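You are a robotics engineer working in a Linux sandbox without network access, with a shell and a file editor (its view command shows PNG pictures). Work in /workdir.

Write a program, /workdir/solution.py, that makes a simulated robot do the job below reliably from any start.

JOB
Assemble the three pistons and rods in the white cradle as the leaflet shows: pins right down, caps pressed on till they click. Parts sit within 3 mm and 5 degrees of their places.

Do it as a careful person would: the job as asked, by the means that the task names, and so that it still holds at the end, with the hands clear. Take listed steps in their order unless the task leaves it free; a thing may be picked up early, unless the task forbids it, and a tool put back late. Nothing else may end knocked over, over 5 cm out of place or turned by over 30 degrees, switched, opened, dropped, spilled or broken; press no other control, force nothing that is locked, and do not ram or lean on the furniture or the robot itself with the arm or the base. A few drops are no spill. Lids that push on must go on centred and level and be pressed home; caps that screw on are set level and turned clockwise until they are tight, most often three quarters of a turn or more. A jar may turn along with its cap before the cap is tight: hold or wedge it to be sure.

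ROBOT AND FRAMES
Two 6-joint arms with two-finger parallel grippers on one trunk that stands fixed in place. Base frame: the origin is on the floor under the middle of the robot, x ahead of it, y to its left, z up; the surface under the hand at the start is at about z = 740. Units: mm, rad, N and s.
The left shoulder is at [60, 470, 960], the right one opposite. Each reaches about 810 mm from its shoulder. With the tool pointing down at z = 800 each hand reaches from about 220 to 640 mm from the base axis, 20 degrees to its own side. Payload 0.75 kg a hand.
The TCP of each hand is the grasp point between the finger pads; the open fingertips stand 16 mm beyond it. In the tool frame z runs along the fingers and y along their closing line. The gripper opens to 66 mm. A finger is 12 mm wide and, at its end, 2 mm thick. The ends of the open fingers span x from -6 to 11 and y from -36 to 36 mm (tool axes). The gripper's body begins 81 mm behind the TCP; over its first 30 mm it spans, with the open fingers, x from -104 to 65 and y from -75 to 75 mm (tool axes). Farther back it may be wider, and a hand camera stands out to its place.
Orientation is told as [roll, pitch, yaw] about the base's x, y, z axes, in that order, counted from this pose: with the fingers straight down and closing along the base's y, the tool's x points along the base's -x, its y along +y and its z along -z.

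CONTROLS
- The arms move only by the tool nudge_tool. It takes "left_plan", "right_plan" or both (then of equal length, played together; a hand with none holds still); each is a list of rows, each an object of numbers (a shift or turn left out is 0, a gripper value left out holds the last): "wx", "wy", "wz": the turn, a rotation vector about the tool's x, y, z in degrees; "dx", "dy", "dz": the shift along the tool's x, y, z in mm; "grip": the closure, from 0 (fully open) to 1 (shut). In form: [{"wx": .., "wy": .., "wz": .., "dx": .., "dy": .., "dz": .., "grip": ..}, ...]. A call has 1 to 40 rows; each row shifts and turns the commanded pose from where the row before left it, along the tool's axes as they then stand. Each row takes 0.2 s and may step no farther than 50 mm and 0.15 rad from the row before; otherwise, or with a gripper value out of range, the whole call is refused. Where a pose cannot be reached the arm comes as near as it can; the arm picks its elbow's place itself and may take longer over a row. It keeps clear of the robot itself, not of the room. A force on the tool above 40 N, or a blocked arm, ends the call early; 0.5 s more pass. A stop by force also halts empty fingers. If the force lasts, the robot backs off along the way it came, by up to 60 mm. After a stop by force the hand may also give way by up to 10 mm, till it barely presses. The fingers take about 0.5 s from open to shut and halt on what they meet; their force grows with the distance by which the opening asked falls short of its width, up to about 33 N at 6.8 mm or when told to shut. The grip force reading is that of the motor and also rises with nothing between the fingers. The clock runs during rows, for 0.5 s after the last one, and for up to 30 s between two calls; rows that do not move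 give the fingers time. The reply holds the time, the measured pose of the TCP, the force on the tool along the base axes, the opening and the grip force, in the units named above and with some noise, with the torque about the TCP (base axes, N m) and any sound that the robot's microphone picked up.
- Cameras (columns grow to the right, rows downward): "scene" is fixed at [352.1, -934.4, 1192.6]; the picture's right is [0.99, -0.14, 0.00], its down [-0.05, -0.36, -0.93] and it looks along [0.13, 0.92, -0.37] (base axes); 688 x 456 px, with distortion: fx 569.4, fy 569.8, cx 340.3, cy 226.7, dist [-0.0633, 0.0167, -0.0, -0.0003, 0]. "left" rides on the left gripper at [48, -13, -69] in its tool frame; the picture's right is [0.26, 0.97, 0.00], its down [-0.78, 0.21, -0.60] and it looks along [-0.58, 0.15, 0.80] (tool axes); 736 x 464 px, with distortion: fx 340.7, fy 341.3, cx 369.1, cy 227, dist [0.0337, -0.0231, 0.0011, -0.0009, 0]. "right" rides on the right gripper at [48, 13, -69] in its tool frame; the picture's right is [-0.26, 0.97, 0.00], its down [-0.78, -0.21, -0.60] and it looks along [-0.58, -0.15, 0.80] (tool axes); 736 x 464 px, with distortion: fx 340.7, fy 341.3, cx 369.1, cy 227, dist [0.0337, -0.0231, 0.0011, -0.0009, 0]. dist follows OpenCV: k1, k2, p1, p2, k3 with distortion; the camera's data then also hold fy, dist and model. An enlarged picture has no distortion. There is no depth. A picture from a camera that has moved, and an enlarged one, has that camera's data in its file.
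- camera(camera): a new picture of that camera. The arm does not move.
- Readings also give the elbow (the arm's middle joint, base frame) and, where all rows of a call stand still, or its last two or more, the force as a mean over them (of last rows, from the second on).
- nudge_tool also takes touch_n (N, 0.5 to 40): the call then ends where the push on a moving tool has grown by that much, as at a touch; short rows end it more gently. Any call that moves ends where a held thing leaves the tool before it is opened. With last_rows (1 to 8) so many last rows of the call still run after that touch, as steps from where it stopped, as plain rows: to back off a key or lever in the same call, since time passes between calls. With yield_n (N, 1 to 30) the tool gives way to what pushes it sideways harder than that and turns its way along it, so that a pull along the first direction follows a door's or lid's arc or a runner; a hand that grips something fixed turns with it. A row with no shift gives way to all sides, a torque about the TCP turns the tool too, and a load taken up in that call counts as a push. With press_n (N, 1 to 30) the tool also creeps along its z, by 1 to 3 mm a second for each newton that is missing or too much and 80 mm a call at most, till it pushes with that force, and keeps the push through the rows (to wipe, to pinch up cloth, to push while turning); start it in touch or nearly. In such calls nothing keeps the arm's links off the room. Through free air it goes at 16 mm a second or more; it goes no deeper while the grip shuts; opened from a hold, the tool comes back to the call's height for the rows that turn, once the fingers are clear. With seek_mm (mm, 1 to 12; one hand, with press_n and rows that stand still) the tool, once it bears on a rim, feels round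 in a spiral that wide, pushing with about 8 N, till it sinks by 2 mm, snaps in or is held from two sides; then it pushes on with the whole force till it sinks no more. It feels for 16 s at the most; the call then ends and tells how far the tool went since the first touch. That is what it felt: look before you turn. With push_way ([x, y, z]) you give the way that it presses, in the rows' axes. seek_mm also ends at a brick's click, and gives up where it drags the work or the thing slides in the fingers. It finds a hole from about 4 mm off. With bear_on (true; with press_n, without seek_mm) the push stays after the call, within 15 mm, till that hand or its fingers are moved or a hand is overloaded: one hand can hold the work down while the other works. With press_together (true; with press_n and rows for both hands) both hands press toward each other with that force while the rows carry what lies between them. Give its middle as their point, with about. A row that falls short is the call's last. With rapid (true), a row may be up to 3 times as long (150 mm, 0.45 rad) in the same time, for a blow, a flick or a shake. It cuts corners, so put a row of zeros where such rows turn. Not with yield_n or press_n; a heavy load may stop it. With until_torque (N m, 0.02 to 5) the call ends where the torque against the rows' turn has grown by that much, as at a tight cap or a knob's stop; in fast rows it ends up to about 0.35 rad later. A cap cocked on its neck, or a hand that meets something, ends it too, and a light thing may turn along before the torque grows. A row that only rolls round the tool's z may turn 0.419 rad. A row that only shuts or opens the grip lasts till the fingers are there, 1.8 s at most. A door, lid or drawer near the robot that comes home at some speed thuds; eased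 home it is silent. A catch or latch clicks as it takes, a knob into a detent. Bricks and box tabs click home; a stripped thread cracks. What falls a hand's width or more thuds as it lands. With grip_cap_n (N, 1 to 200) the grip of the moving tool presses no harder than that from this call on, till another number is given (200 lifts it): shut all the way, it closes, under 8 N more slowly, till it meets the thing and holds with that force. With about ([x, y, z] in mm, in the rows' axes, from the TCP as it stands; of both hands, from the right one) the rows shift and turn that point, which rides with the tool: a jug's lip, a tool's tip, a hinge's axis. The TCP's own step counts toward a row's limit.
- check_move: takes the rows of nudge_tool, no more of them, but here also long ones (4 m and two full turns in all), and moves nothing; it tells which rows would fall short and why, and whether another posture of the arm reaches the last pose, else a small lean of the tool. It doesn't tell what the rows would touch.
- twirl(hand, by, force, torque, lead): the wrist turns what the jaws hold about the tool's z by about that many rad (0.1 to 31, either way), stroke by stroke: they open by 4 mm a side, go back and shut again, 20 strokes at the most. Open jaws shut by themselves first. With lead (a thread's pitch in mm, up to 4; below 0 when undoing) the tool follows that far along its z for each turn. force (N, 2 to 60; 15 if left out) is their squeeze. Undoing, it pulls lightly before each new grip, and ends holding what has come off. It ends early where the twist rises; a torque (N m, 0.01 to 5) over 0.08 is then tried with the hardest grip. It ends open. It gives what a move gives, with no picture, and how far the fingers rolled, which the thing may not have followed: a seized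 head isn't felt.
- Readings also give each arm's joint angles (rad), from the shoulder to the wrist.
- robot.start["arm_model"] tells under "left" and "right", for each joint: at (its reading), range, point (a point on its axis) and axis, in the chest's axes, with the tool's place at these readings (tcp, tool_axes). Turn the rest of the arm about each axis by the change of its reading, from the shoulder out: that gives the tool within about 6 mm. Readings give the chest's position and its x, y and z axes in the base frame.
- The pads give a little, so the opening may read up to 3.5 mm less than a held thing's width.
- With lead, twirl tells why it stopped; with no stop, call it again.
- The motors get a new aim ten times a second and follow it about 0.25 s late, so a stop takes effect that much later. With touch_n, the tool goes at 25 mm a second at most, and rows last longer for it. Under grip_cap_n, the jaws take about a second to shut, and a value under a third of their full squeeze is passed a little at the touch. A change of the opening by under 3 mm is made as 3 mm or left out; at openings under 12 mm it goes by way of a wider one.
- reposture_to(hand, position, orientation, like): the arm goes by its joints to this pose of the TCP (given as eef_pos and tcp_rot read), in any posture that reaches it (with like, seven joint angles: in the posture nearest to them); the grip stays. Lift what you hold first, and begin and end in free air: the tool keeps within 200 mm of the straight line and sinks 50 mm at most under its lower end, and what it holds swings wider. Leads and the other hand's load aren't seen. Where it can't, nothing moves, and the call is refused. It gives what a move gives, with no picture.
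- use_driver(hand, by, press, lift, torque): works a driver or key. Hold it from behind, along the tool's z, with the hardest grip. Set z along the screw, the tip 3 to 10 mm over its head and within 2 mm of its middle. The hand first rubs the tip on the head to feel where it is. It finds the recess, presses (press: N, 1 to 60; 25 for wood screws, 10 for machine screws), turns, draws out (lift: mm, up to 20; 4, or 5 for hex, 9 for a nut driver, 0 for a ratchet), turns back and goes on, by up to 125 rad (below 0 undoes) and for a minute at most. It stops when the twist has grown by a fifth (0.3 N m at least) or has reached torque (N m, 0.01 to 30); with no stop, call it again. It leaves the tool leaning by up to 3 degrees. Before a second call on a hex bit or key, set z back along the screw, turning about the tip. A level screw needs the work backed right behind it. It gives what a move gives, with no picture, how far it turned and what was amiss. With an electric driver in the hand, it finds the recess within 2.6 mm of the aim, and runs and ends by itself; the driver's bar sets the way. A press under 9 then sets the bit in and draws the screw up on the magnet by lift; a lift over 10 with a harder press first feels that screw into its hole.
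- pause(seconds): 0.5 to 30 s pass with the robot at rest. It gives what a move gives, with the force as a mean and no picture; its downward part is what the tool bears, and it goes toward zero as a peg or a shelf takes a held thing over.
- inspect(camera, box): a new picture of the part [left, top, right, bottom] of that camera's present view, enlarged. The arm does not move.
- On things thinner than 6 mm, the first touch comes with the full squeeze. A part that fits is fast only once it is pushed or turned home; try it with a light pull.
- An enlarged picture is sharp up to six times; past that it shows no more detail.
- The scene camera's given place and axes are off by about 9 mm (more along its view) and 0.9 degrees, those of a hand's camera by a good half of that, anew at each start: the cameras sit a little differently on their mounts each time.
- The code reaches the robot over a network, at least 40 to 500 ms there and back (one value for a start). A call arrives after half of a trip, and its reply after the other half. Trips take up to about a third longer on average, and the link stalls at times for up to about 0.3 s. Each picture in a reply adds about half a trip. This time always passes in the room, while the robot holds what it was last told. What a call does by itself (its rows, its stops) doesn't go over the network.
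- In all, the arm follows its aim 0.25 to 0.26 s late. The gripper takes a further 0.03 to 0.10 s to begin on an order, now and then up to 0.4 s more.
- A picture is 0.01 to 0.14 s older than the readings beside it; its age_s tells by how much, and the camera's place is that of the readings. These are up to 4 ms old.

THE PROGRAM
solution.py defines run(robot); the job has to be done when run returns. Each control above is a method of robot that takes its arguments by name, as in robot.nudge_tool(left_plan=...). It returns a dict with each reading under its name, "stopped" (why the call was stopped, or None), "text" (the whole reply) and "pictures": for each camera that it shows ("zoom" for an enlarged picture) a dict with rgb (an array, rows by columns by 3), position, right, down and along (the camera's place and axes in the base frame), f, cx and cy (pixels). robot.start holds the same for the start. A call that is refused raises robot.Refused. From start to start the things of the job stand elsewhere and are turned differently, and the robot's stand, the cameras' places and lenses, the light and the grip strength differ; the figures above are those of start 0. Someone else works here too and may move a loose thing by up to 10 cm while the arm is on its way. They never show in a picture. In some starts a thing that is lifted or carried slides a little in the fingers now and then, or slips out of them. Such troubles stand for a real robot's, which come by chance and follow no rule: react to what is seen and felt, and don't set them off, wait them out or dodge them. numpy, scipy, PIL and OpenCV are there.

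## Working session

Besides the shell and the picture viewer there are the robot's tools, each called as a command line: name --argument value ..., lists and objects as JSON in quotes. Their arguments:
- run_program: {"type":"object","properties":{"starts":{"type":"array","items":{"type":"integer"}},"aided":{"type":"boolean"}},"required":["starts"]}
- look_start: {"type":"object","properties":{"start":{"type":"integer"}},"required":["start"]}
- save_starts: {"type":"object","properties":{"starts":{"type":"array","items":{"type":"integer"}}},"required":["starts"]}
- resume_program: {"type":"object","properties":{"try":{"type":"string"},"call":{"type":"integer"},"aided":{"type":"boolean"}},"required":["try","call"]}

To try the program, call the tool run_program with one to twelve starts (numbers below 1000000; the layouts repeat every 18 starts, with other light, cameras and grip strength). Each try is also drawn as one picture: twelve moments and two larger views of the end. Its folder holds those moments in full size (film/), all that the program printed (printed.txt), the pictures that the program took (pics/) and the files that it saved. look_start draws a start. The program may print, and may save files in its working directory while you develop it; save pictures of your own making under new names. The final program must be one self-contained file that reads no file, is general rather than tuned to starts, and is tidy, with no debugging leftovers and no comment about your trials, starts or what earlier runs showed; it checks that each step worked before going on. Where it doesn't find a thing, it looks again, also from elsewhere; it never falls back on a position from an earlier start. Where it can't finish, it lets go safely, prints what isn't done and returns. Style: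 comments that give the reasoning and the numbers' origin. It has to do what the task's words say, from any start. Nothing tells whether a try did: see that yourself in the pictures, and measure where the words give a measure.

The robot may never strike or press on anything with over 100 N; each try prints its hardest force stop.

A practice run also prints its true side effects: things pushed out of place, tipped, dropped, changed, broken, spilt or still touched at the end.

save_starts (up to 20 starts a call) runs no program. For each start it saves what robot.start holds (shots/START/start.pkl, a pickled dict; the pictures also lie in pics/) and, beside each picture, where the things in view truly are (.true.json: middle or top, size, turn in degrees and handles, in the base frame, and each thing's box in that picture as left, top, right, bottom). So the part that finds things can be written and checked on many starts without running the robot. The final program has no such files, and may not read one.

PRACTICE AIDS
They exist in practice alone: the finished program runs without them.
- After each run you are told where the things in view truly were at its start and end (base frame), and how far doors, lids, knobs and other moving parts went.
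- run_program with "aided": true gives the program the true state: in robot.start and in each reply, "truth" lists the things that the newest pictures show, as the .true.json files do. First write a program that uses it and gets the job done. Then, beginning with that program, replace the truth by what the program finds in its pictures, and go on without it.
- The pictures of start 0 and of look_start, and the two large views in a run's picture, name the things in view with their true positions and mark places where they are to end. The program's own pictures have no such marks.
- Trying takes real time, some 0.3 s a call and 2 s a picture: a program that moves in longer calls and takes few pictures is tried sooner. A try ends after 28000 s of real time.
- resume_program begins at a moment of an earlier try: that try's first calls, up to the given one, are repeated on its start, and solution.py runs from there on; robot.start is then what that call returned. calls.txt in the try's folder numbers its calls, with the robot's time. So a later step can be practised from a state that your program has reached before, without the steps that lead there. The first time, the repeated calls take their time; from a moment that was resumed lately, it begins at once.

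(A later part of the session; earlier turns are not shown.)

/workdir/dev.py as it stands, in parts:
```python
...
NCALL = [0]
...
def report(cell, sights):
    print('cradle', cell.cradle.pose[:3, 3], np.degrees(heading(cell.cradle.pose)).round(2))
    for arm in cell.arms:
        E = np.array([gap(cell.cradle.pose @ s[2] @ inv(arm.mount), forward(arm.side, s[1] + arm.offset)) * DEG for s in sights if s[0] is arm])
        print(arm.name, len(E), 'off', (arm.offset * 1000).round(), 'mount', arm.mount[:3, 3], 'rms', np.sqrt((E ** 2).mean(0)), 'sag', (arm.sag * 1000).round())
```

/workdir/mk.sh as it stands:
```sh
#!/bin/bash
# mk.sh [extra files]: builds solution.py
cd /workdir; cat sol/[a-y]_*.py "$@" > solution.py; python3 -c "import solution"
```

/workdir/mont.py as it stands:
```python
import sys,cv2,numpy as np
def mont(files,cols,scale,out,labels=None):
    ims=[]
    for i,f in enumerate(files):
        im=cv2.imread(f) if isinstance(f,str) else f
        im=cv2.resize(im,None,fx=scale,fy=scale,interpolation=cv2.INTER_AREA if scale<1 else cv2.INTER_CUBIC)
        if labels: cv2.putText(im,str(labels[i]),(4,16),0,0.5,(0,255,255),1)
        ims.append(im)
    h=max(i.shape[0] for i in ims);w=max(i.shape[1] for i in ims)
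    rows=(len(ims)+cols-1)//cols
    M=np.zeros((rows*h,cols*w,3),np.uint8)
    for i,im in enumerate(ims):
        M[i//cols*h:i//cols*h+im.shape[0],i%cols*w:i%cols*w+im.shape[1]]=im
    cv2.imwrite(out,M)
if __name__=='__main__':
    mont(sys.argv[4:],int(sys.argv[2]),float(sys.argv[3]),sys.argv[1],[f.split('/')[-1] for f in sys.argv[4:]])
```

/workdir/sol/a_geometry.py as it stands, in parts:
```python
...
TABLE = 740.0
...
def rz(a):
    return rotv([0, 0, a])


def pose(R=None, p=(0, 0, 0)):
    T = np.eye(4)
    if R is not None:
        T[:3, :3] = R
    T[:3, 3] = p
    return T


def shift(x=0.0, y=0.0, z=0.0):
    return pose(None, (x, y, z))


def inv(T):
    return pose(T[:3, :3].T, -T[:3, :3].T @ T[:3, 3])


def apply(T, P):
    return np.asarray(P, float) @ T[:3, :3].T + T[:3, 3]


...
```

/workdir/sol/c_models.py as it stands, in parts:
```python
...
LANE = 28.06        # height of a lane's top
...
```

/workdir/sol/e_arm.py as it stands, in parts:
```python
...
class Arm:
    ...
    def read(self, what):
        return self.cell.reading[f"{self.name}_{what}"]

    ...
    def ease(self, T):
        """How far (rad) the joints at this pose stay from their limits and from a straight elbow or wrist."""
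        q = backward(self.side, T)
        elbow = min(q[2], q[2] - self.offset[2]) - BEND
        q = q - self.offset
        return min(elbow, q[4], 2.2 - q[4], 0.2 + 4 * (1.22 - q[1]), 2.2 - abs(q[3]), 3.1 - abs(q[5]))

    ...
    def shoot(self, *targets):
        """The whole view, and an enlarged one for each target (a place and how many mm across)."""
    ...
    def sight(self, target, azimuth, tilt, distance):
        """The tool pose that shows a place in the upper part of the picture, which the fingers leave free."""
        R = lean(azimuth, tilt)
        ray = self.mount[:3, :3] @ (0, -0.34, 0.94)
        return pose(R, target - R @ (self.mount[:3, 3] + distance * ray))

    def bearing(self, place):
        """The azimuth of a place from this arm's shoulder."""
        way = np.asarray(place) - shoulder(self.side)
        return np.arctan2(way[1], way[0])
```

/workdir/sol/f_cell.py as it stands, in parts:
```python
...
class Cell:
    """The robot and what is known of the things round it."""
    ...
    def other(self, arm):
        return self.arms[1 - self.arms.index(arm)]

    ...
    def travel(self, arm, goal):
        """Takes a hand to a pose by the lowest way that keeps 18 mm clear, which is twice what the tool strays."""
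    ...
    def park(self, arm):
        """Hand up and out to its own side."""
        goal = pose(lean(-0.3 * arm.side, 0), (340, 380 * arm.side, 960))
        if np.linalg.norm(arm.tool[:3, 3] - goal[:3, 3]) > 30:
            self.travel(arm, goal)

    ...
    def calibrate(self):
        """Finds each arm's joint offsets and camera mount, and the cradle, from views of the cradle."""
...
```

```bash
cd /workdir && cat sol/e_arm.py
```

```text
# ------------------------------------------------------------------------------------------------ one arm

class Trouble(Exception):
    """A step went wrong in a way that a new look and a new try may mend."""


# By how much a joint comes to rest beside its aim (rad): sag, and friction against the way it last went. These are
# the means of slow moves to and fro; each arm goes on to learn its own.
SAG = np.array([0, 22, 7, 0, 2, 0]) / 1000
FRICTION = np.array([5.5, 16, 7, 3, 2, 4]) / 1000
TRACE = None
TIP = np.array([4.2, 0, 15.6])          # between the fingers' ends, in the tool's axes


def camera_pose(picture):
    axes = np.c_[picture["right"], picture["down"], picture["along"]]
    return pose(Rotation.from_matrix(axes).as_matrix(), picture["position"])


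class Arm:
    """Takes and tells true poses: the readings are off by an angle at each joint, which calibrate() finds."""

    def __init__(self, cell, name):
        self.cell, self.name, self.side = cell, name, SIDE[name]
        self.lens = cell.robot.start["pictures"][name]
        self.mount = inv(self.read_pose()) @ camera_pose(self.lens)
        self.offset, self.way = np.zeros(6), np.zeros(6)
        self.sag, self.friction = SAG.copy(), FRICTION.copy()
        self.load = self.hold = None        # the part in the fingers, and its pose in the tool's axes
        self.hands = {}
        self.take_up(self.read_joints() - self.sag)

    def read(self, what):
        return self.cell.reading[f"{self.name}_{what}"]

    def read_pose(self):
        return pose(Rotation.from_euler("xyz", self.read("tcp_rot")).as_matrix() @ DOWN, self.read("eef_pos"))

    def read_joints(self):
        """From the pose, which reads ten times finer than the joints' own readings."""
        return backward(self.side, self.read_pose())

    @property
    def joints(self):
        return self.read_joints() + self.offset

    @property
    def tool(self):
        return forward(self.side, self.joints)

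    @property
    def opening(self):
        return self.read("gripper_width")

    def hand(self, opening=None):
        """Models of the fingers alone and of the whole hand."""
        opening = round(2 * (self.opening if opening is None else opening)) / 2
        if opening not in self.hands:
            self.hands[opening] = Model(finger_solids(opening)), hand_model(self.side, opening)
        return self.hands[opening]

    def body(self):
        return Body(self.hand()[1], self.tool)

    def ease(self, T):
        """How far (rad) the joints at this pose stay from their limits and from a straight elbow or wrist."""
        q = backward(self.side, T)
        elbow = min(q[2], q[2] - self.offset[2]) - BEND
        q = q - self.offset
        return min(elbow, q[4], 2.2 - q[4], 0.2 + 4 * (1.22 - q[1]), 2.2 - abs(q[3]), 3.1 - abs(q[5]))

    # -------------------------------------------------------------------------------------------- moving

    def take_up(self, aim):
        """Sets the commanded pose outright; rows are only steps from it."""
        T = forward(self.side, aim)
        turn = Rotation.from_matrix(T[:3, :3] @ DOWN).as_euler("xyz")
        self.cell.call("reposture_to", hand=self.name, position=T[:3, 3].tolist(), orientation=turn.tolist())
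        self.aim = aim

    def send(self, aims, grip=None):
        """Commands these joint aims, one row each; steps that might be too long for a row are split."""
        aims = [q for a, b in zip([self.aim, *aims], aims)
                for q in np.linspace(a, b, int(distance(*(forward(self.side, e) for e in (a, b))) / 40) + 2)[1:]]
        for first in range(0, len(aims), 40):
            batch = aims[first:first + 40]
            poses = [forward(self.side, q) for q in [self.aim, *batch]]
            steps = [gap(A, B) * spread(1, 180 / np.pi) for A, B in zip(poses, poses[1:])]
            rows = [dict(zip(("dx", "dy", "dz", "wx", "wy", "wz"), step.round(5).tolist())) for step in steps]
            if grip is not None:
                rows[0]["grip"] = float(grip)
            stopped = self.cell.call("nudge_tool", **{self.name + "_plan": rows})["stopped"]
            self.aim = batch[-1]
            if stopped:
                self.way[:] = 0
                self.take_up(self.read_joints() - self.sag)
                raise Trouble(f"the {self.name} arm was stopped: {stopped}")
        if self.load:
            self.load.pose = self.tool @ self.hold

    def open_to(self, opening):
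        self.send([self.aim], grip=1 - opening / 66)

    def follow(self, path, speed):
        """Goes through true joint vectors, at up to speed mm a row, easing in and out."""
        start = self.joints
        path = np.array([start, *path])
        poses = [forward(self.side, q) for q in path]
        legs = [distance(A, B) + 1e-6 for A, B in zip(poses, poses[1:])]
        run = np.r_[0, np.cumsum(legs)]
        n = int(np.ceil(1.6 * run[-1] / speed))
        marks = run[-1] * (1 - np.cos(np.pi * np.arange(n + 1) / n)) / 2
        rows = np.array([np.interp(marks, run, column) for column in path.T]).T
        aims = []
        for step, q in zip(np.diff(rows, axis=0), rows[1:]):
            self.way = np.clip(self.way + step / 0.001, -1, 1)
            aims.append(q - self.offset - self.sag + self.way * self.friction)
        self.send(aims)
        # What the joints that went far enough fell short by tells their sag at this posture.
        moved_far = np.abs(path[-1] - path[max(0, len(path) - 4)]) > 0.02
        self.sag += 0.5 * moved_far * np.clip(self.joints - path[-1], -0.01, 0.01) * (SAG > 0.005)

    def line(self, A, B):
        """True joint vectors along the straight line from one tool pose to another."""
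        x, n = gap(A, B), int(distance(A, B) / 10) + 1
        return [backward(self.side, A @ twist(x * i / n)) for i in range(1, n + 1)]

    def creep(self, goal, point=TIP, within=0.5, stride=3.0, give=10.0):
        """Goes straight on, in short checked steps, till a point of the tool is at a place; gives what is left.

        The commanded turn takes effect in steps of about 8 mrad, which shake the fingers by a millimetre or two,
        so only shifts are used. The move ends early when the command has run ahead by give mm, which means that
        the tool touches something.
        """
        axes = rz(self.bearing(goal))       # outward, to the left, up
        whole = (goal - apply(self.tool, point)) @ axes
        steps, ahead = int(np.linalg.norm(whole) / stride) + 1, 0.0
        way = np.array([np.sign(whole[0]) if whole[0] < -3 else 1, -self.side * np.sign(self.way[0] + 1e-9),
                        np.sign(whole[2]) if whole[2] > 3 else -1])
        for n in range(1, steps + 7):
            here = apply(self.tool, point)
            miss = (goal - here) @ axes - whole * max(0, 1 - n / steps)
            # Shoulder and elbow have 20 and 6 mm of play at the fingers: turning them back does more harm than good.
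            due = (miss * way > within * np.array([0.8, 0.8, 1.6])) | (np.abs(miss) > (2.5, 1.8 * within, 4))
            if ahead > give or (n >= steps and not due.any()):
                break
            step = due * miss * (0.7 if n >= steps else 1.0)
            if step[1] * way[1] < 0:
                way[1], self.way[0] = -way[1], -np.sign(self.way[0] + 1e-9)
                step[1] += way[1] * 1.5 * self.friction[0] * np.linalg.norm(here - shoulder(self.side))
            self.send([backward(self.side, shift(*axes @ step) @ forward(self.side, self.aim))])
            ahead += (step - (apply(self.tool, point) - here) @ axes) @ whole / max(np.linalg.norm(whole), 1e-6)
            if TRACE is not None:
                TRACE.append((step, (goal - apply(self.tool, point)) @ axes, round(ahead, 1)))
        return goal - apply(self.tool, point)

    def descend(self, goal, point=TIP, within=0.5):
        """Comes down on a pose steeply from the near side, so that no joint has to turn back on the last stretch."""
        axes = rz(self.bearing(goal[:3, 3]))
        side = np.sign((self.tool[:3, 3] - goal[:3, 3]) @ axes[:, 1] + 1e-9)
        far, near = (shift(*axes @ (-r, t * side, z)) @ goal for r, t, z in ((8, 6, 18), (3, 2.5, 9)))
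        self.follow(self.line(self.tool, far) + self.line(far, near), 12)
        return self.creep(apply(goal, point), point, within)

    def glide(self, goal, speed=12):
        self.follow(self.line(self.tool, goal), speed)

    # -------------------------------------------------------------------------------------------- looking

    def shoot(self, *targets):
        """The whole view, and an enlarged one for each target (a place and how many mm across)."""
        camera, lens = self.tool @ self.mount, self.lens
        size = np.array(lens["rgb"].shape[1::-1])
        boxes = [[0, 0, *size]]
        for place, across in targets:
            P = apply(inv(camera), place)
            middle = lens["f"] * P[:2] / max(P[2], 1) + (lens["cx"], lens["cy"])
            # Enlarging shows more detail up to six times.
            half = size / 2 * np.clip(across * lens["f"] / max(P[2], 1) / size[1], 1 / 6, 1)
            if half[0] < 0.38 * size[0] and (middle > 0).all() and (middle < size).all():
                middle = np.clip(middle, half, size - half)
                boxes.append([*(middle - half), *(middle + half)])
        replies = [self.cell.call("inspect", camera=self.name, box=[int(v) for v in b]) for b in boxes]
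        return Shot(camera, [View(r["pictures"]["zoom"]) for r in replies], (self.hand()[0], inv(self.mount)))

    def sight(self, target, azimuth, tilt, distance):
        """The tool pose that shows a place in the upper part of the picture, which the fingers leave free."""
        R = lean(azimuth, tilt)
        ray = self.mount[:3, :3] @ (0, -0.34, 0.94)
        return pose(R, target - R @ (self.mount[:3, 3] + distance * ray))

    def bearing(self, place):
        """The azimuth of a place from this arm's shoulder."""
        way = np.asarray(place) - shoulder(self.side)
        return np.arctan2(way[1], way[0])
```

```bash
cd /workdir && cat sol/f_cell.py dev.py exp.py lab2.py
```

```text
# ------------------------------------------------------------------------------------------------ the workplace

CAMERA_SPREAD = spread(0.7, 0.003)      # of a calibrated hand camera's pose, from the residuals of calibrations


def green_patch(shot):
    """Where on the table the largest patch of green lies, which is the cradle's plate; None if there is none."""
    view = shot.views[0]
    mask = (likeness(view.blurred(1), GREEN) > 0.5).astype(np.uint8)
    mask = cv2.morphologyEx(mask, cv2.MORPH_OPEN, np.ones((3, 3)))
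    v, u = np.nonzero(mask)
    if len(u) < 300:
        return None
    P = on_plane(shot, view, np.c_[u, v], TABLE + 7)
    # The leaflet's drawings are green too, but seem to lie farther off than any place that an arm can reach.
    P = P[P[:, 0] < 720]
    return (np.percentile(P, 3, axis=0) + np.percentile(P, 97, axis=0)) / 2 if len(P) > 300 else None


def on_plane(shot, view, uv, height):
    """Where the rays through these pixels come down to a height."""
    rays = view.rays(uv) @ shot.pose[:3, :3].T
    return shot.pose[:3, 3] + rays * ((height - shot.pose[2, 3]) / np.minimum(rays[:, 2], -1e-3))[:, None]


class Cell:
    """The robot and what is known of the things round it."""

    def __init__(self, robot):
        self.robot, self.reading, self.heard = robot, robot.start, ""
        self.cradle = self.leaflet = None
        self.racks, self.parts = [], []
        self.arms = [Arm(self, name) for name in SIDE]

    def call(self, control, **arguments):
        reply = getattr(self.robot, control)(**arguments)
        if "left_eef_pos" in reply:
            self.reading = reply
        return reply

    def other(self, arm):
        return self.arms[1 - self.arms.index(arm)]

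    def things(self):
        return [b for b in (self.cradle, self.leaflet) if b] + self.racks + self.parts

    def place_cradle(self, T):
        self.cradle = self.cradle or Body(CRADLE, T)
        self.cradle.pose = T
        self.leaflet = Body(LEAFLET, T @ LEAFLET_PLACE)

    # -------------------------------------------------------------------------------------------- keeping clear

    def clearance(self, points, bodies):
        """The least distance from these points to the table and to these bodies, up to 40 mm."""
        least = min(40.0, points[:, 2].min() - TABLE)
        for body in bodies:
            near = points[np.linalg.norm(points - body.middle, axis=1) < body.model.radius + least]
            if len(near):
                least = min(least, body.distance(near).min())
        return least

    def swept(self, arm, path, bodies):
        """The clearance of hand and load at each joint vector of a path."""
        points = arm.hand()[1].skin
        if arm.load:
            points = np.r_[points, apply(arm.hold, arm.load.model.skin)]
        return np.array([self.clearance(apply(forward(arm.side, q), points), bodies) for q in path])

    def routes(self, arm, goal):
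        """Ways to a pose: up, across and down again, from the lowest to the highest."""
        for height in (0, 70, 100, 130, 170, 220):
            A, B = (shift(z=max(0, TABLE + height - T[2, 3])) @ T for T in (arm.tool, goal))
            if min(arm.ease(A), arm.ease(B)) < min(0.15, arm.ease(arm.tool), arm.ease(goal)) - 0.01:
                continue
            qa, qb = backward(arm.side, A), backward(arm.side, B)
            across = np.linspace(qa, qb, int(np.abs(qb - qa).max() / 0.03) + 2)
            yield arm.line(arm.tool, A) + list(across[1:]) + arm.line(B, goal)

    def travel(self, arm, goal):
        """Takes a hand to a pose by the lowest way that keeps 18 mm clear, which is twice what the tool strays."""
        things, other = [b for b in self.things() if b is not arm.load], self.other(arm)
        for path in self.routes(arm, goal):
            room = self.swept(arm, path, things)
            # Near both ends the way only has to lead away from whatever is close there.
            rise = 3.0 * np.arange(len(path))
            if (room >= np.minimum(18, np.minimum(room[0] - 1 + rise, room[-1] - 1 + rise[::-1]))).all():
                break
        else:
            raise Trouble(f"no free way for the {arm.name} hand")
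        if self.hands_meet(arm, path):
            self.park(other)
        arm.follow(path, 25 if arm.load else 36)

    def hands_meet(self, arm, path):
        other, skin = self.other(arm).body(), arm.hand()[1].skin[::5]
        return any(other.distance(apply(forward(arm.side, q), skin)).min() < 45 for q in path[::-2])

    def park(self, arm):
        """Hand up and out to its own side."""
        goal = pose(lean(-0.3 * arm.side, 0), (340, 380 * arm.side, 960))
        if np.linalg.norm(arm.tool[:3, 3] - goal[:3, 3]) > 30:
            self.travel(arm, goal)

    # -------------------------------------------------------------------------------------------- calibration

    def fit_mount(self, arm, shots):
        """The camera's true place on the hand, from the fingers in its pictures; it is some 3 mm off each way."""
        best = None
        for guess in itertools.product((-3, 3), repeat=3):
            fingers = Body(Model(finger_solids(arm.opening)[::2]), np.eye(4))
            camera = Shot(shift(*guess) @ arm.mount, [s.views[0] for s in shots], (PIN, shift(z=-100)))
            fit = Fit([camera], {camera: spread(5, 0.006)}, [fingers], [fingers], 3.0)
            if best is None or fit.share[fingers] > best[0]:
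                best = fit.share[fingers], camera.pose, fit.doubt[camera]
            if best[0] > 0.6:
                break
        return best

    def find_cradle(self, arm):
        """The first sight of the cradle, while the camera's pose is still off by degrees."""
        for y, z in ((20, 960), (120, 1000), (-100, 1000)):
            self.travel(arm, pose(lean(-0.2 * arm.side, 0.1), (400, y * arm.side, z)))
            shot = arm.shoot()
            patch = green_patch(shot)
            if patch is None:
                continue
            guesses = [pose(rz(yaw), (*patch[:2], TABLE)) @ shift(50) for yaw in np.arange(-0.4, 0.41, 0.04)]
            fits = []
            for T in search(shot, CRADLE, guesses, 70):
                body = Body(CRADLE, T)
                fits.append((Fit([shot], {body: spread(30, 0.1)}, [], [body], 8.0).share[body], body.pose))
            share, T = max(fits, key=lambda f: f[0], default=(0, None))
            if share > 0.5:
                return shot, T
        raise Trouble("the cradle is not to be seen")

    def calibrate(self):
        """Finds each arm's joint offsets and camera mount, and the cradle, from views of the cradle."""
        sights, mounts = [], {}
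        for arm in self.arms:
            self.park(self.other(arm))
            shot, seen = self.find_cradle(arm)
            if self.cradle is None:
                self.place_cradle(pose(rz(heading(seen)), (*seen[:2, 3], TABLE)))
            share, arm.mount, doubt = self.fit_mount(arm, [shot])
            mounts[arm] = arm.mount, np.linalg.inv(doubt + np.diag(spread(0.2, 0.002) ** 2))
            shot.pose = self.cradle.pose @ inv(seen) @ shot.pose
            # Azimuth beside the bearing, tilt, distance and point of aim: the postures of the work, and some more.
            views = [None, (0, 0.1, 240, -90, 0), (0.1, 0.6, 200, -30, 45), (-0.7, 0.7, 190, -20, 60),
                     (-0.7, 0.3, 170, -70, 80), (0, 0.85, 180, 0, 10), (0.6, 0.4, 220, -80, 30),
                     (0, 0.35, 160, -120, 0), (-0.5, 0.9, 230, 0, 90), (-0.3, 0.1, 250, -100, 110)]
            for view in views:
                if view:
                    turn, tilt, distance, x, y = view
                    target = apply(self.cradle.pose, (x, y * arm.side, LANE))
                    goal = arm.sight(target, arm.bearing(target) - turn * arm.side, tilt, distance)
                    while arm.ease(goal) < 0.3 and goal[0, 3] > 350:
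                        goal = shift(-8, 8 * arm.side) @ goal
                    self.travel(arm, goal)
                    shot = arm.shoot()
                few = sum(s[0] is arm for s in sights) < 3
                fit = Fit([shot], {shot: spread(20, 0.05)}, [self.cradle], [self.cradle], 6.0 if few else 2.5)
                if fit.share[self.cradle] > 0.45:
                    sights.append((arm, arm.read_joints(), inv(self.cradle.pose) @ shot.pose,
                                   np.linalg.inv(fit.doubt[shot] + np.diag(spread(0.3, 0.0015) ** 2))))
                    self.solve(sights, mounts)
            if sum(s[0] is arm for s in sights) < 5:
                raise Trouble(f"the {arm.name} arm could not be calibrated")
        return sights

    def solve(self, sights, mounts):
        """Least squares for the cradle's pose, the offsets and the mounts, over all sights of the cradle so far."""
        level = pose(rz(heading(self.cradle.pose)), (*self.cradle.pose[:2, 3], TABLE))
        for _ in range(4):
            H, b = np.zeros((30, 30)), np.zeros(30)

            def add(columns, J, info, error):
                H[np.ix_(columns, columns)] += J.T @ info @ J
                b[columns] -= J.T @ info @ error

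            add(np.r_[:6], np.eye(6), np.diag(spread((50, 50, 1), (1e-4, 1e-4, 0.1)) ** -2), gap(level, self.cradle.pose))
            for arm, first in zip(self.arms, (6, 18)):
                add(np.r_[first:first + 6], np.eye(6), np.diag(spread(0.025, 0.06) ** -2), arm.offset)
                mount, info = mounts.get(arm, (arm.mount, np.eye(6)))
                add(np.r_[first + 6:first + 12], np.eye(6), info, gap(mount, arm.mount))
                for _, q, seen, info in (s for s in sights if s[0] is arm):
                    camera = forward(arm.side, q + arm.offset) @ arm.mount
                    J = np.kron(np.eye(2), camera[:3, :3].T) @ jacobian(arm.side, q + arm.offset, camera[:3, 3])
                    error = gap(self.cradle.pose @ seen, camera)
                    # A sight that disagrees with the rest counts for less.
                    doubted = info / (1 + error @ info @ error / 30 * (len(sights) > 4))
                    add(np.r_[:6, first:first + 12], np.c_[-adjoint(inv(seen)), J, np.eye(6)], doubted, error)
            x = np.linalg.solve(H, b)
            self.place_cradle(self.cradle.pose @ twist(x[:6]))
            for arm, first in zip(self.arms, (6, 18)):
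                arm.offset = arm.offset + x[first:first + 6]
                arm.mount = arm.mount @ twist(x[first + 6:first + 12])




# ---- development only
import pickle, time, traceback, os
np.set_printoptions(precision=2, suppress=True, linewidth=190)
DEG = spread(1, 180 / np.pi)
NCALL = [0]
_call = Cell.call
def call(self, control, **a):
    r = _call(self, control, **a); NCALL[0] += 1
    if r['stopped']: print('STOP', NCALL[0], r['stopped'])
    known = ('t:', 'left_', 'right_', 'chest', 'left joints', 'right joints')
    if control != 'inspect':
        extra = [l for l in r['text'].split('\n') if l and not l.startswith(known)]
        if extra: print('  TEXT', NCALL[0], extra)
    return r
Cell.call = call
def overlay(fit, gamma=0.8):
    ims = {}
    for (shot, view, body, o), (J, r, w) in zip(fit.outlines, fit.last):
        im = ims.setdefault(id(view), np.ascontiguousarray((255 * np.clip(view.rgb / 255, 0, 1) ** gamma).astype(np.uint8)[..., ::-1]))
        uv = view.project(apply(inv(shot.pose) @ body.pose, o.points))
        for u, ok in zip(uv, (w > 0.15) & (np.abs(r) < 1.5)): cv2.circle(im, tuple((u * 16).astype(int).tolist()), 16, (255, 0, 0) if ok else (0, 0, 255), -1, cv2.LINE_AA, 4)
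    return list(ims.values())
def save_fit(fit, tag):
    for i, im in enumerate(overlay(fit)): cv2.imwrite(f'o{NCALL[0]:04d}_{tag}_{i}.jpg', im, [cv2.IMWRITE_JPEG_QUALITY, 85])
def report(cell, sights):
    print('cradle', cell.cradle.pose[:3, 3], np.degrees(heading(cell.cradle.pose)).round(2))
    for arm in cell.arms:
        E = np.array([gap(cell.cradle.pose @ s[2] @ inv(arm.mount), forward(arm.side, s[1] + arm.offset)) * DEG for s in sights if s[0] is arm])
        print(arm.name, len(E), 'off', (arm.offset * 1000).round(), 'mount', arm.mount[:3, 3], 'rms', np.sqrt((E ** 2).mean(0)), 'sag', (arm.sag * 1000).round())
def run(robot):
    global TRACE
    cell=Cell(robot); arm=cell.arms[1]; cell.park(cell.arms[0]); rng=np.random.default_rng(1)
    log=open('log.txt','w'); res=[]; np.set_printoptions(precision=1)
    for i in range(16):
        while True:
            p=np.array([rng.uniform(480,650),rng.uniform(-120,20),rng.uniform(830,850)])
            T=pose(lean(rng.uniform(-.1,.7),rng.uniform(.5,1.0)),p)@shift(*-TIP)
            if 0.25<arm.ease(T)<0.7: break
        cell.travel(arm,shift(z=25)@T)
        TRACE=[]; left=arm.descend(T); B=rz(arm.bearing(p))
        print(i,'ease %.2f'%arm.ease(T),'left',left@B,len(TRACE),'ang',gap(T,arm.tool)[3:]*57.3,end='')
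        print(i,file=log)
        for t in TRACE: print('   ',*t,file=log)
        G=shift(z=-6)@T
        if i%2==0 and arm.ease(shift(25)@T)>0.22: G=shift(25)@T
        TRACE=[]; left=arm.creep(apply(G,TIP)); off=np.array([B@t[1] for t in TRACE]); k=2 if G[0,3]==T[0,3] else 0
        print(' | creep',k,'left',left@B,len(TRACE),'side',np.abs(np.delete(off,k,1)).max(0),'ang',gap(T,arm.tool)[3:]*57.3)
        print('  creep',file=log)
        for t in TRACE: print('   ',*t,file=log)
import glob,json,os,pickle,sys,time
for f in sorted(glob.glob('/workdir/sol/[a-y]_*.py')): exec(compile(open(f).read(),f,'exec'))
from mont import mont
np.set_printoptions(precision=2,suppress=True,linewidth=170)
def loadpic(f):
    c=json.load(open(f.replace('.png','.json'))); c['rgb']=cv2.imread(f)[...,::-1]
    if 'dist' in c:
        K=np.array([[c['f'],0,c['cx']],[0,c['fy'],c['cy']],[0,0,1]]); K2=K.copy(); K2[1,1]=c['f']
        c['rgb']=cv2.undistort(np.ascontiguousarray(c['rgb']),K,np.array(c['dist']),None,K2)
    return c
def campose(c): return pose(Rotation.from_matrix(np.c_[c['right'],c['down'],c['along']]).as_matrix(),c['position'])
def overlay(fit,gamma=0.8):
    ims={}
    for (shot,view,body,o),(J,r,w) in zip(fit.outlines,fit.last):
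        im=ims.setdefault(id(view),np.ascontiguousarray((255*np.clip(view.rgb/255,0,1)**gamma).astype(np.uint8)[...,::-1]))
        uv=view.project(apply(inv(shot.pose)@body.pose,o.points))
        for u,ok in zip(uv,(w>0.15)&(np.abs(r)<1.5)): cv2.circle(im,tuple((u*16).astype(int)),16,(255,0,0) if ok else (0,0,255),-1,cv2.LINE_AA,4)
    return list(ims.values())
```

View /workdir/start0/pics/000_scene.png

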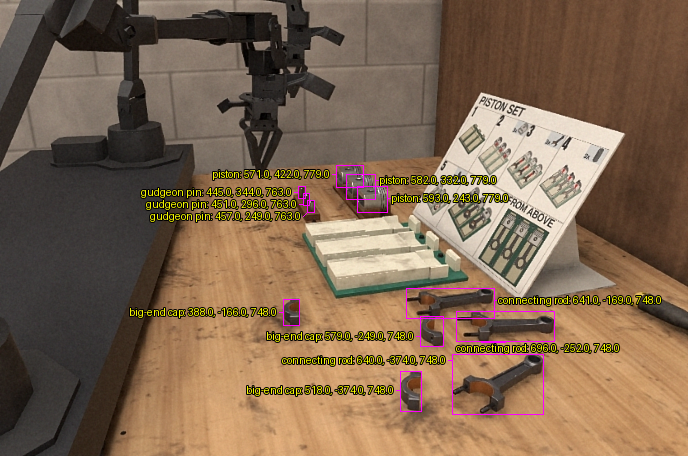

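```bash
cd /workdir && cat t15.py t16.py; ls runs runs/007_start0/pics | head -120; python3 -c "
import pickle
L=pickle.load(open('layouts.pkl','rb'))
print(L[0][0],L[0][1])
for t in L[0][2]: print(t)
"
```

```text
from lab2 import *
L=pickle.load(open('layouts.pkl','rb'))
def grip(point,closing,down,angle,depth):
    y=np.array(closing,float); z=rotv(y*-angle)@np.array(down,float)
    return pose(np.c_[np.cross(y,z),y,z],point)@shift(-4.2,0,depth-15.6)
def ease(side,T):
    q=backward(side,T); return min(q[2]-BEND,q[4],2.2-q[4],0.2+4*(1.23-q[1]),2.2-abs(q[3]),3.1-abs(q[5]))
def clearance(points,bodies):
    least=min(40.,points[:,2].min()-TABLE)
    for b in bodies:
        near=points[np.linalg.norm(points-b.middle,axis=1)<b.model.radius+least]
        if len(near): least=min(least,b.distance(near).min())
    return least
H={s:hand_model(s,64) for s in (1,-1)}
print(len(H[1].skin))
for s,(o,yaw,T) in L.items():
    C=Body(CRADLE,pose(rz(yaw),(*o,TABLE)))
    line=f'{s:2d} {o.round()} '
    for lane in (1,0,-1):
        P=C.pose@shift(0.4,lane*90,AXIS); best=[]
        side=lane or (1 if P[1,3]>0 else -1)
        for x in (6,12,18,24,32,38,44):
          for phi in range(0,45,3):
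            for lam in range(20,69,2):
                f=np.radians(phi)*-side
                G=grip((x,0,0),(0,np.cos(f),np.sin(f)),(0,np.sin(f),-np.cos(f)),np.radians(lam),7)
                e=ease(side,P@G)
                if e<0.2: continue
                c=clearance(apply(P@G,H[side].skin),[C])
                best.append((min(e/0.4,c/5),x,phi,lam,round(e,2),round(c,1)))
        best.sort(reverse=True)
        line+=' | %s'%(' '.join(str(v) for v in best[0][1:]) if best else None)
        if lane==0:
            b=[b for b in best if b[1]>=32]; line+=' (%s)'%(' '.join(str(v) for v in b[0][1:]) if b else None)
    print(line)
exec(open('t15.py').read().split("print(len")[0])
for s,(o,yaw,T) in L.items():
    C=Body(CRADLE,pose(rz(yaw),(*o,TABLE)))
    line=f'{s:2d} {o.round()} '
    for dx,dz,xs in ((0.4,8,(6,12,18)),(0.4,8,(26,32,38,44)),(-18,10.5,(26,32,38,44)),(-26,10.5,(26,32,38,44))):
        P=C.pose@shift(dx,0,AXIS+dz); best=[]
        side=(1 if P[1,3]>0 else -1)
        for x in xs:
          for phi in range(0,40,3):
            for lam in range(30,69,2):
                f=np.radians(phi)*-side
                G=grip((x,0,0),(0,np.cos(f),np.sin(f)),(0,np.sin(f),-np.cos(f)),np.radians(lam),7)
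                e=ease(side,P@G)
                if e<0.2: continue
                c=clearance(apply(P@G,H[side].skin),[C])
                best.append((min(e/0.4,c/5),x,phi,lam,round(e,2),round(c,1)))
        best.sort(reverse=True)
        line+=' | %-20s'%(' '.join(str(v) for v in best[0][1:]) if best else None)
    print(line)
runs:
002_start1
003_start0
004_start11
004_start8
005_start0
006_start0
007_start0
008_start0
009_start0
009_start11
009_start4
010_start0
011_start0
012_start0
013_start0
013_start11
014_start0
015_start0
016_start0
017_start0
018_start0
019_start0
020_start0
021_start0

runs/007_start0/pics:
000_left.json
000_left.png
000_right.json
000_right.png
000_scene.json
000_scene.png
005_right.json
005_right.png
006_zoom.json
006_zoom.png
010_right.json
010_right.png
011_zoom.json
011_zoom.png
012_zoom.json
012_zoom.png
015_right.json
015_right.png
016_zoom.json
016_zoom.png
017_zoom.json
017_zoom.png
024_right.json
024_right.png
025_zoom.json
025_zoom.png
026_zoom.json
026_zoom.png
029_right.json
029_right.png
030_zoom.json
030_zoom.png
031_zoom.json
031_zoom.png
035_right.json
035_right.png
036_zoom.json
036_zoom.png
037_zoom.json
037_zoom.png
040_right.json
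040_right.png
041_zoom.json
041_zoom.png
045_right.json
045_right.png
046_zoom.json
046_zoom.png
049_zoom.json
049_zoom.png
050_zoom.json
050_zoom.png
053_zoom.json
053_zoom.png
054_zoom.json
054_zoom.png
057_right.json
057_right.png
058_zoom.json
058_zoom.png
063_left.json
063_left.png
064_zoom.json
064_zoom.png
065_zoom.json
065_zoom.png
069_left.json
069_left.png
070_zoom.json
070_zoom.png
076_left.json
076_left.png
077_zoom.json
077_zoom.png
078_zoom.json
078_zoom.png
085_left.json
085_left.png
086_zoom.json
086_zoom.png
090_left.json
090_left.png
091_zoom.json
091_zoom.png
092_zoom.json
092_zoom.png
097_left.json
097_left.png
098_zoom.json
098_zoom.png
099_zoom.json
099_zoom.png
102_zoom.json
[610.40845422  35.57544571] 0.12217304763960307
{'name': 'piston', 'centre': [571.0, 422.0, 779.0], 'size': [58.0, 52.0, 58.0], 'yaw': -83.0, 'tilt': 0, 'foot_top_z': [750.0, 808.0], 'box': [336, 165, 363, 187]}
{'name': 'connecting rod', 'centre': [641.0, -169.0, 748.0], 'size': [55.0, 17.0, 138.0], 'yaw': -83.0, 'tilt': 90, 'foot_top_z': [740.0, 757.0], 'box': [406, 288, 494, 318]}
{'name': 'gudgeon pin', 'centre': [445.0, 344.0, 763.0], 'size': [15.0, 15.0, 38.0], 'yaw': -83.0, 'tilt': 0, 'foot_top_z': [744.0, 781.0], 'box': [298, 186, 305, 198]}
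{'name': 'piston', 'centre': [582.0, 332.0, 779.0], 'size': [58.0, 52.0, 58.0], 'yaw': -83.0, 'tilt': 0, 'foot_top_z': [750.0, 808.0], 'box': [346, 174, 375, 199]}
{'name': 'connecting rod', 'centre': [696.0, -252.0, 748.0], 'size': [55.0, 17.0, 138.0], 'yaw': -97.0, 'tilt': 90, 'foot_top_z': [740.0, 757.0], 'box': [456, 311, 554, 341]}
{'name': 'gudgeon pin', 'centre': [451.0, 296.0, 763.0], 'size': [15.0, 15.0, 38.0], 'yaw': -83.0, 'tilt': 0, 'foot_top_z': [744.0, 781.0], 'box': [303, 193, 309, 205]}
{'name': 'piston', 'centre': [593.0, 243.0, 779.0], 'size': [58.0, 52.0, 58.0], 'yaw': -83.0, 'tilt': 0, 'foot_top_z': [750.0, 808.0], 'box': [357, 186, 387, 212]}
{'name': 'connecting rod', 'centre': [640.0, -374.0, 748.0], 'size': [55.0, 17.0, 138.0], 'yaw': -62.0, 'tilt': 90, 'foot_top_z': [740.0, 757.0], 'box': [452, 354, 543, 414]}
{'name': 'gudgeon pin', 'centre': [457.0, 249.0, 763.0], 'size': [15.0, 15.0, 38.0], 'yaw': -83.0, 'tilt': 0, 'foot_top_z': [744.0, 781.0], 'box': [307, 200, 314, 212]}
{'name': 'big-end cap', 'centre': [388.0, -166.0, 748.0], 'size': [55.0, 17.0, 23.0], 'yaw': -94.0, 'tilt': 90, 'foot_top_z': [740.0, 757.0], 'box': [283, 299, 299, 325]}
{'name': 'big-end cap', 'centre': [579.0, -249.0, 748.0], 'size': [55.0, 17.0, 23.0], 'yaw': -90.0, 'tilt': 90, 'foot_top_z': [740.0, 757.0], 'box': [420, 316, 443, 346]}
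{'name': 'big-end cap', 'centre': [518.0, -374.0, 748.0], 'size': [55.0, 17.0, 23.0], 'yaw': -107.0, 'tilt': 90, 'foot_top_z': [740.0, 757.0], 'box': [400, 371, 421, 411]}
```

```bash
cd /workdir && cat mont.py && ls runs/007_start0/pics/*.png | wc -l && python3 mont.py /tmp/m1.jpg 4 0.5 runs/007_start0/pics/0{05,10,15,24,29,35,40,45,57,63,69,76,85,90,97}_*t.png runs/007_start0/pics/098_zoom.png
```

```text
import sys,cv2,numpy as np
def mont(files,cols,scale,out,labels=None):
    ims=[]
    for i,f in enumerate(files):
        im=cv2.imread(f) if isinstance(f,str) else f
        im=cv2.resize(im,None,fx=scale,fy=scale,interpolation=cv2.INTER_AREA if scale<1 else cv2.INTER_CUBIC)
        if labels: cv2.putText(im,str(labels[i]),(4,16),0,0.5,(0,255,255),1)
        ims.append(im)
    h=max(i.shape[0] for i in ims);w=max(i.shape[1] for i in ims)
    rows=(len(ims)+cols-1)//cols
    M=np.zeros((rows*h,cols*w,3),np.uint8)
    for i,im in enumerate(ims):
        M[i//cols*h:i//cols*h+im.shape[0],i%cols*w:i%cols*w+im.shape[1]]=im
    cv2.imwrite(out,M)
if __name__=='__main__':
    mont(sys.argv[4:],int(sys.argv[2]),float(sys.argv[3]),sys.argv[1],[f.split('/')[-1] for f in sys.argv[4:]])
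52
```

View /tmp/m1.jpg

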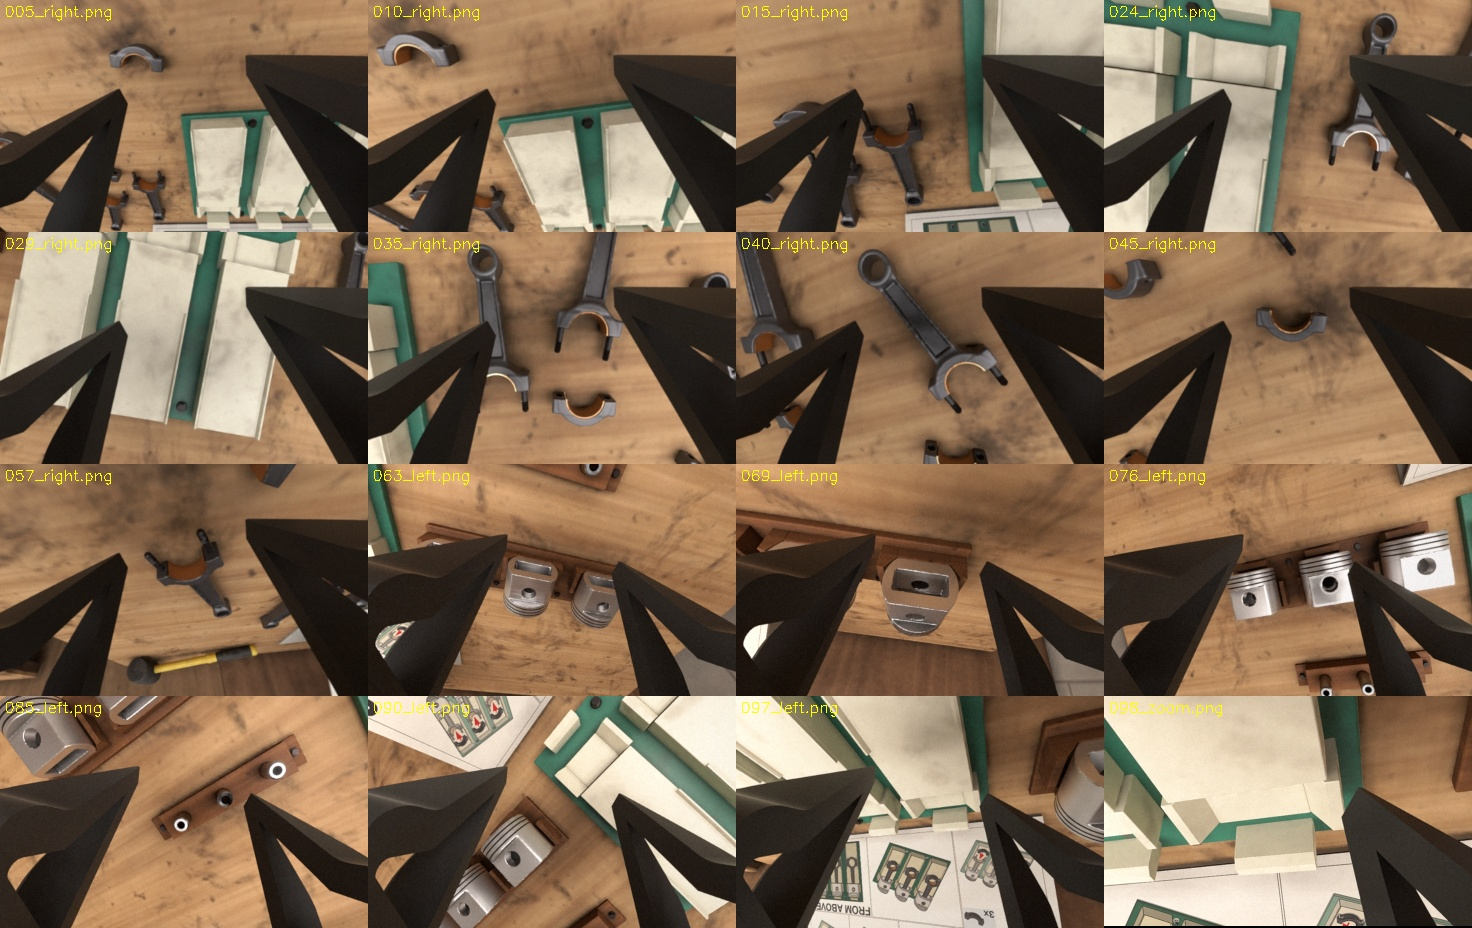

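```bash
cd /workdir && python3 - <<'E'
import json,glob
for s in range(0,18,2):
    c=json.load(open(f'shots/{s}/pics/000_scene.json')); print(s,[round(v) for v in c['position']],[round(v,2) for v in c['along']])
E
python3 - <<'E'
import re
p='/workdir/sol/f_cell.py'; s=open(p).read()
s=s.replace('''                    target = apply(self.cradle.pose, (x, y * arm.side, LANE))
                    goal = arm.sight(target, arm.bearing(target) - turn * arm.side, tilt, distance)
                    while arm.ease(goal) < 0.3 and goal[0, 3] > 350:
                        goal = shift(-8, 8 * arm.side) @ goal
                    self.travel(arm, goal)
''','''                    self.face(arm, apply(self.cradle.pose, (x, y * arm.side, LANE)), turn, tilt, distance)
''')
s=s.replace('''    # -------------------------------------------------------------------------------------------- calibration
''','''    def face(self, arm, target, turn=0.0, tilt=0.15, distance=260):
        """Turns a hand's camera on a place, from as near to the wanted stand as the arm reaches with ease."""
        goal = arm.sight(target, arm.bearing(target) - turn * arm.side, tilt, distance)
        for _ in range(30):
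            if arm.ease(goal) < 0.3:
                goal = shift(*rz(arm.bearing(goal[:3, 3]))[:, 0] * -10) @ goal
        self.travel(arm, goal)

    # -------------------------------------------------------------------------------------------- calibration
''')
open(p,'w').write(s)
E
cat >> dev.py <<'E'
def pack(shot):
    return dict(pose=shot.pose.copy(), views=[dict(rgb=v.rgb.astype(np.uint8), f=v.f, cx=v.centre[0], cy=v.centre[1]) for v in shot.views], mount=inv(shot.fingers[1]), opening=2 * shot.fingers[0].boxes[0, 0, 1])
E
cat > exp.py <<'E'
def run(robot):
    t0=time.time(); cell=Cell(robot); sights=cell.calibrate(); report(cell,sights); out=[]
    for arm in cell.arms[::-1]:
        cell.park(cell.other(arm))
        for x,y in ((400,200),(620,200),(640,400),(420,400),(330,0)):
            cell.face(arm,np.array([x,y*arm.side,TABLE]),0,0.1,280)
            out.append(dict(pack(arm.shoot()),arm=arm.name,at=(x,y),tool=arm.tool))
    pickle.dump(dict(cradle=cell.cradle.pose,shots=out),open('survey.pkl','wb')); print(NCALL,time.time()-t0)
E
./mk.sh dev.py exp.py
```

```text
0 [352, -934, 1193] [0.13, 0.92, -0.37]
2 [-12, -840, 1244] [0.6, 0.7, -0.39]
4 [530, -944, 1286] [-0.05, 0.87, -0.49]
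6 [301, -933, 1149] [0.25, 0.92, -0.31]
8 [-349, 389, 1103] [0.89, -0.41, -0.2]
10 [-68, -1160, 1321] [0.45, 0.82, -0.34]
12 [342, -908, 1092] [0.28, 0.92, -0.27]
14 [-27, -785, 1313] [0.62, 0.65, -0.44]
16 [34, -848, 1207] [0.48, 0.79, -0.38]
```

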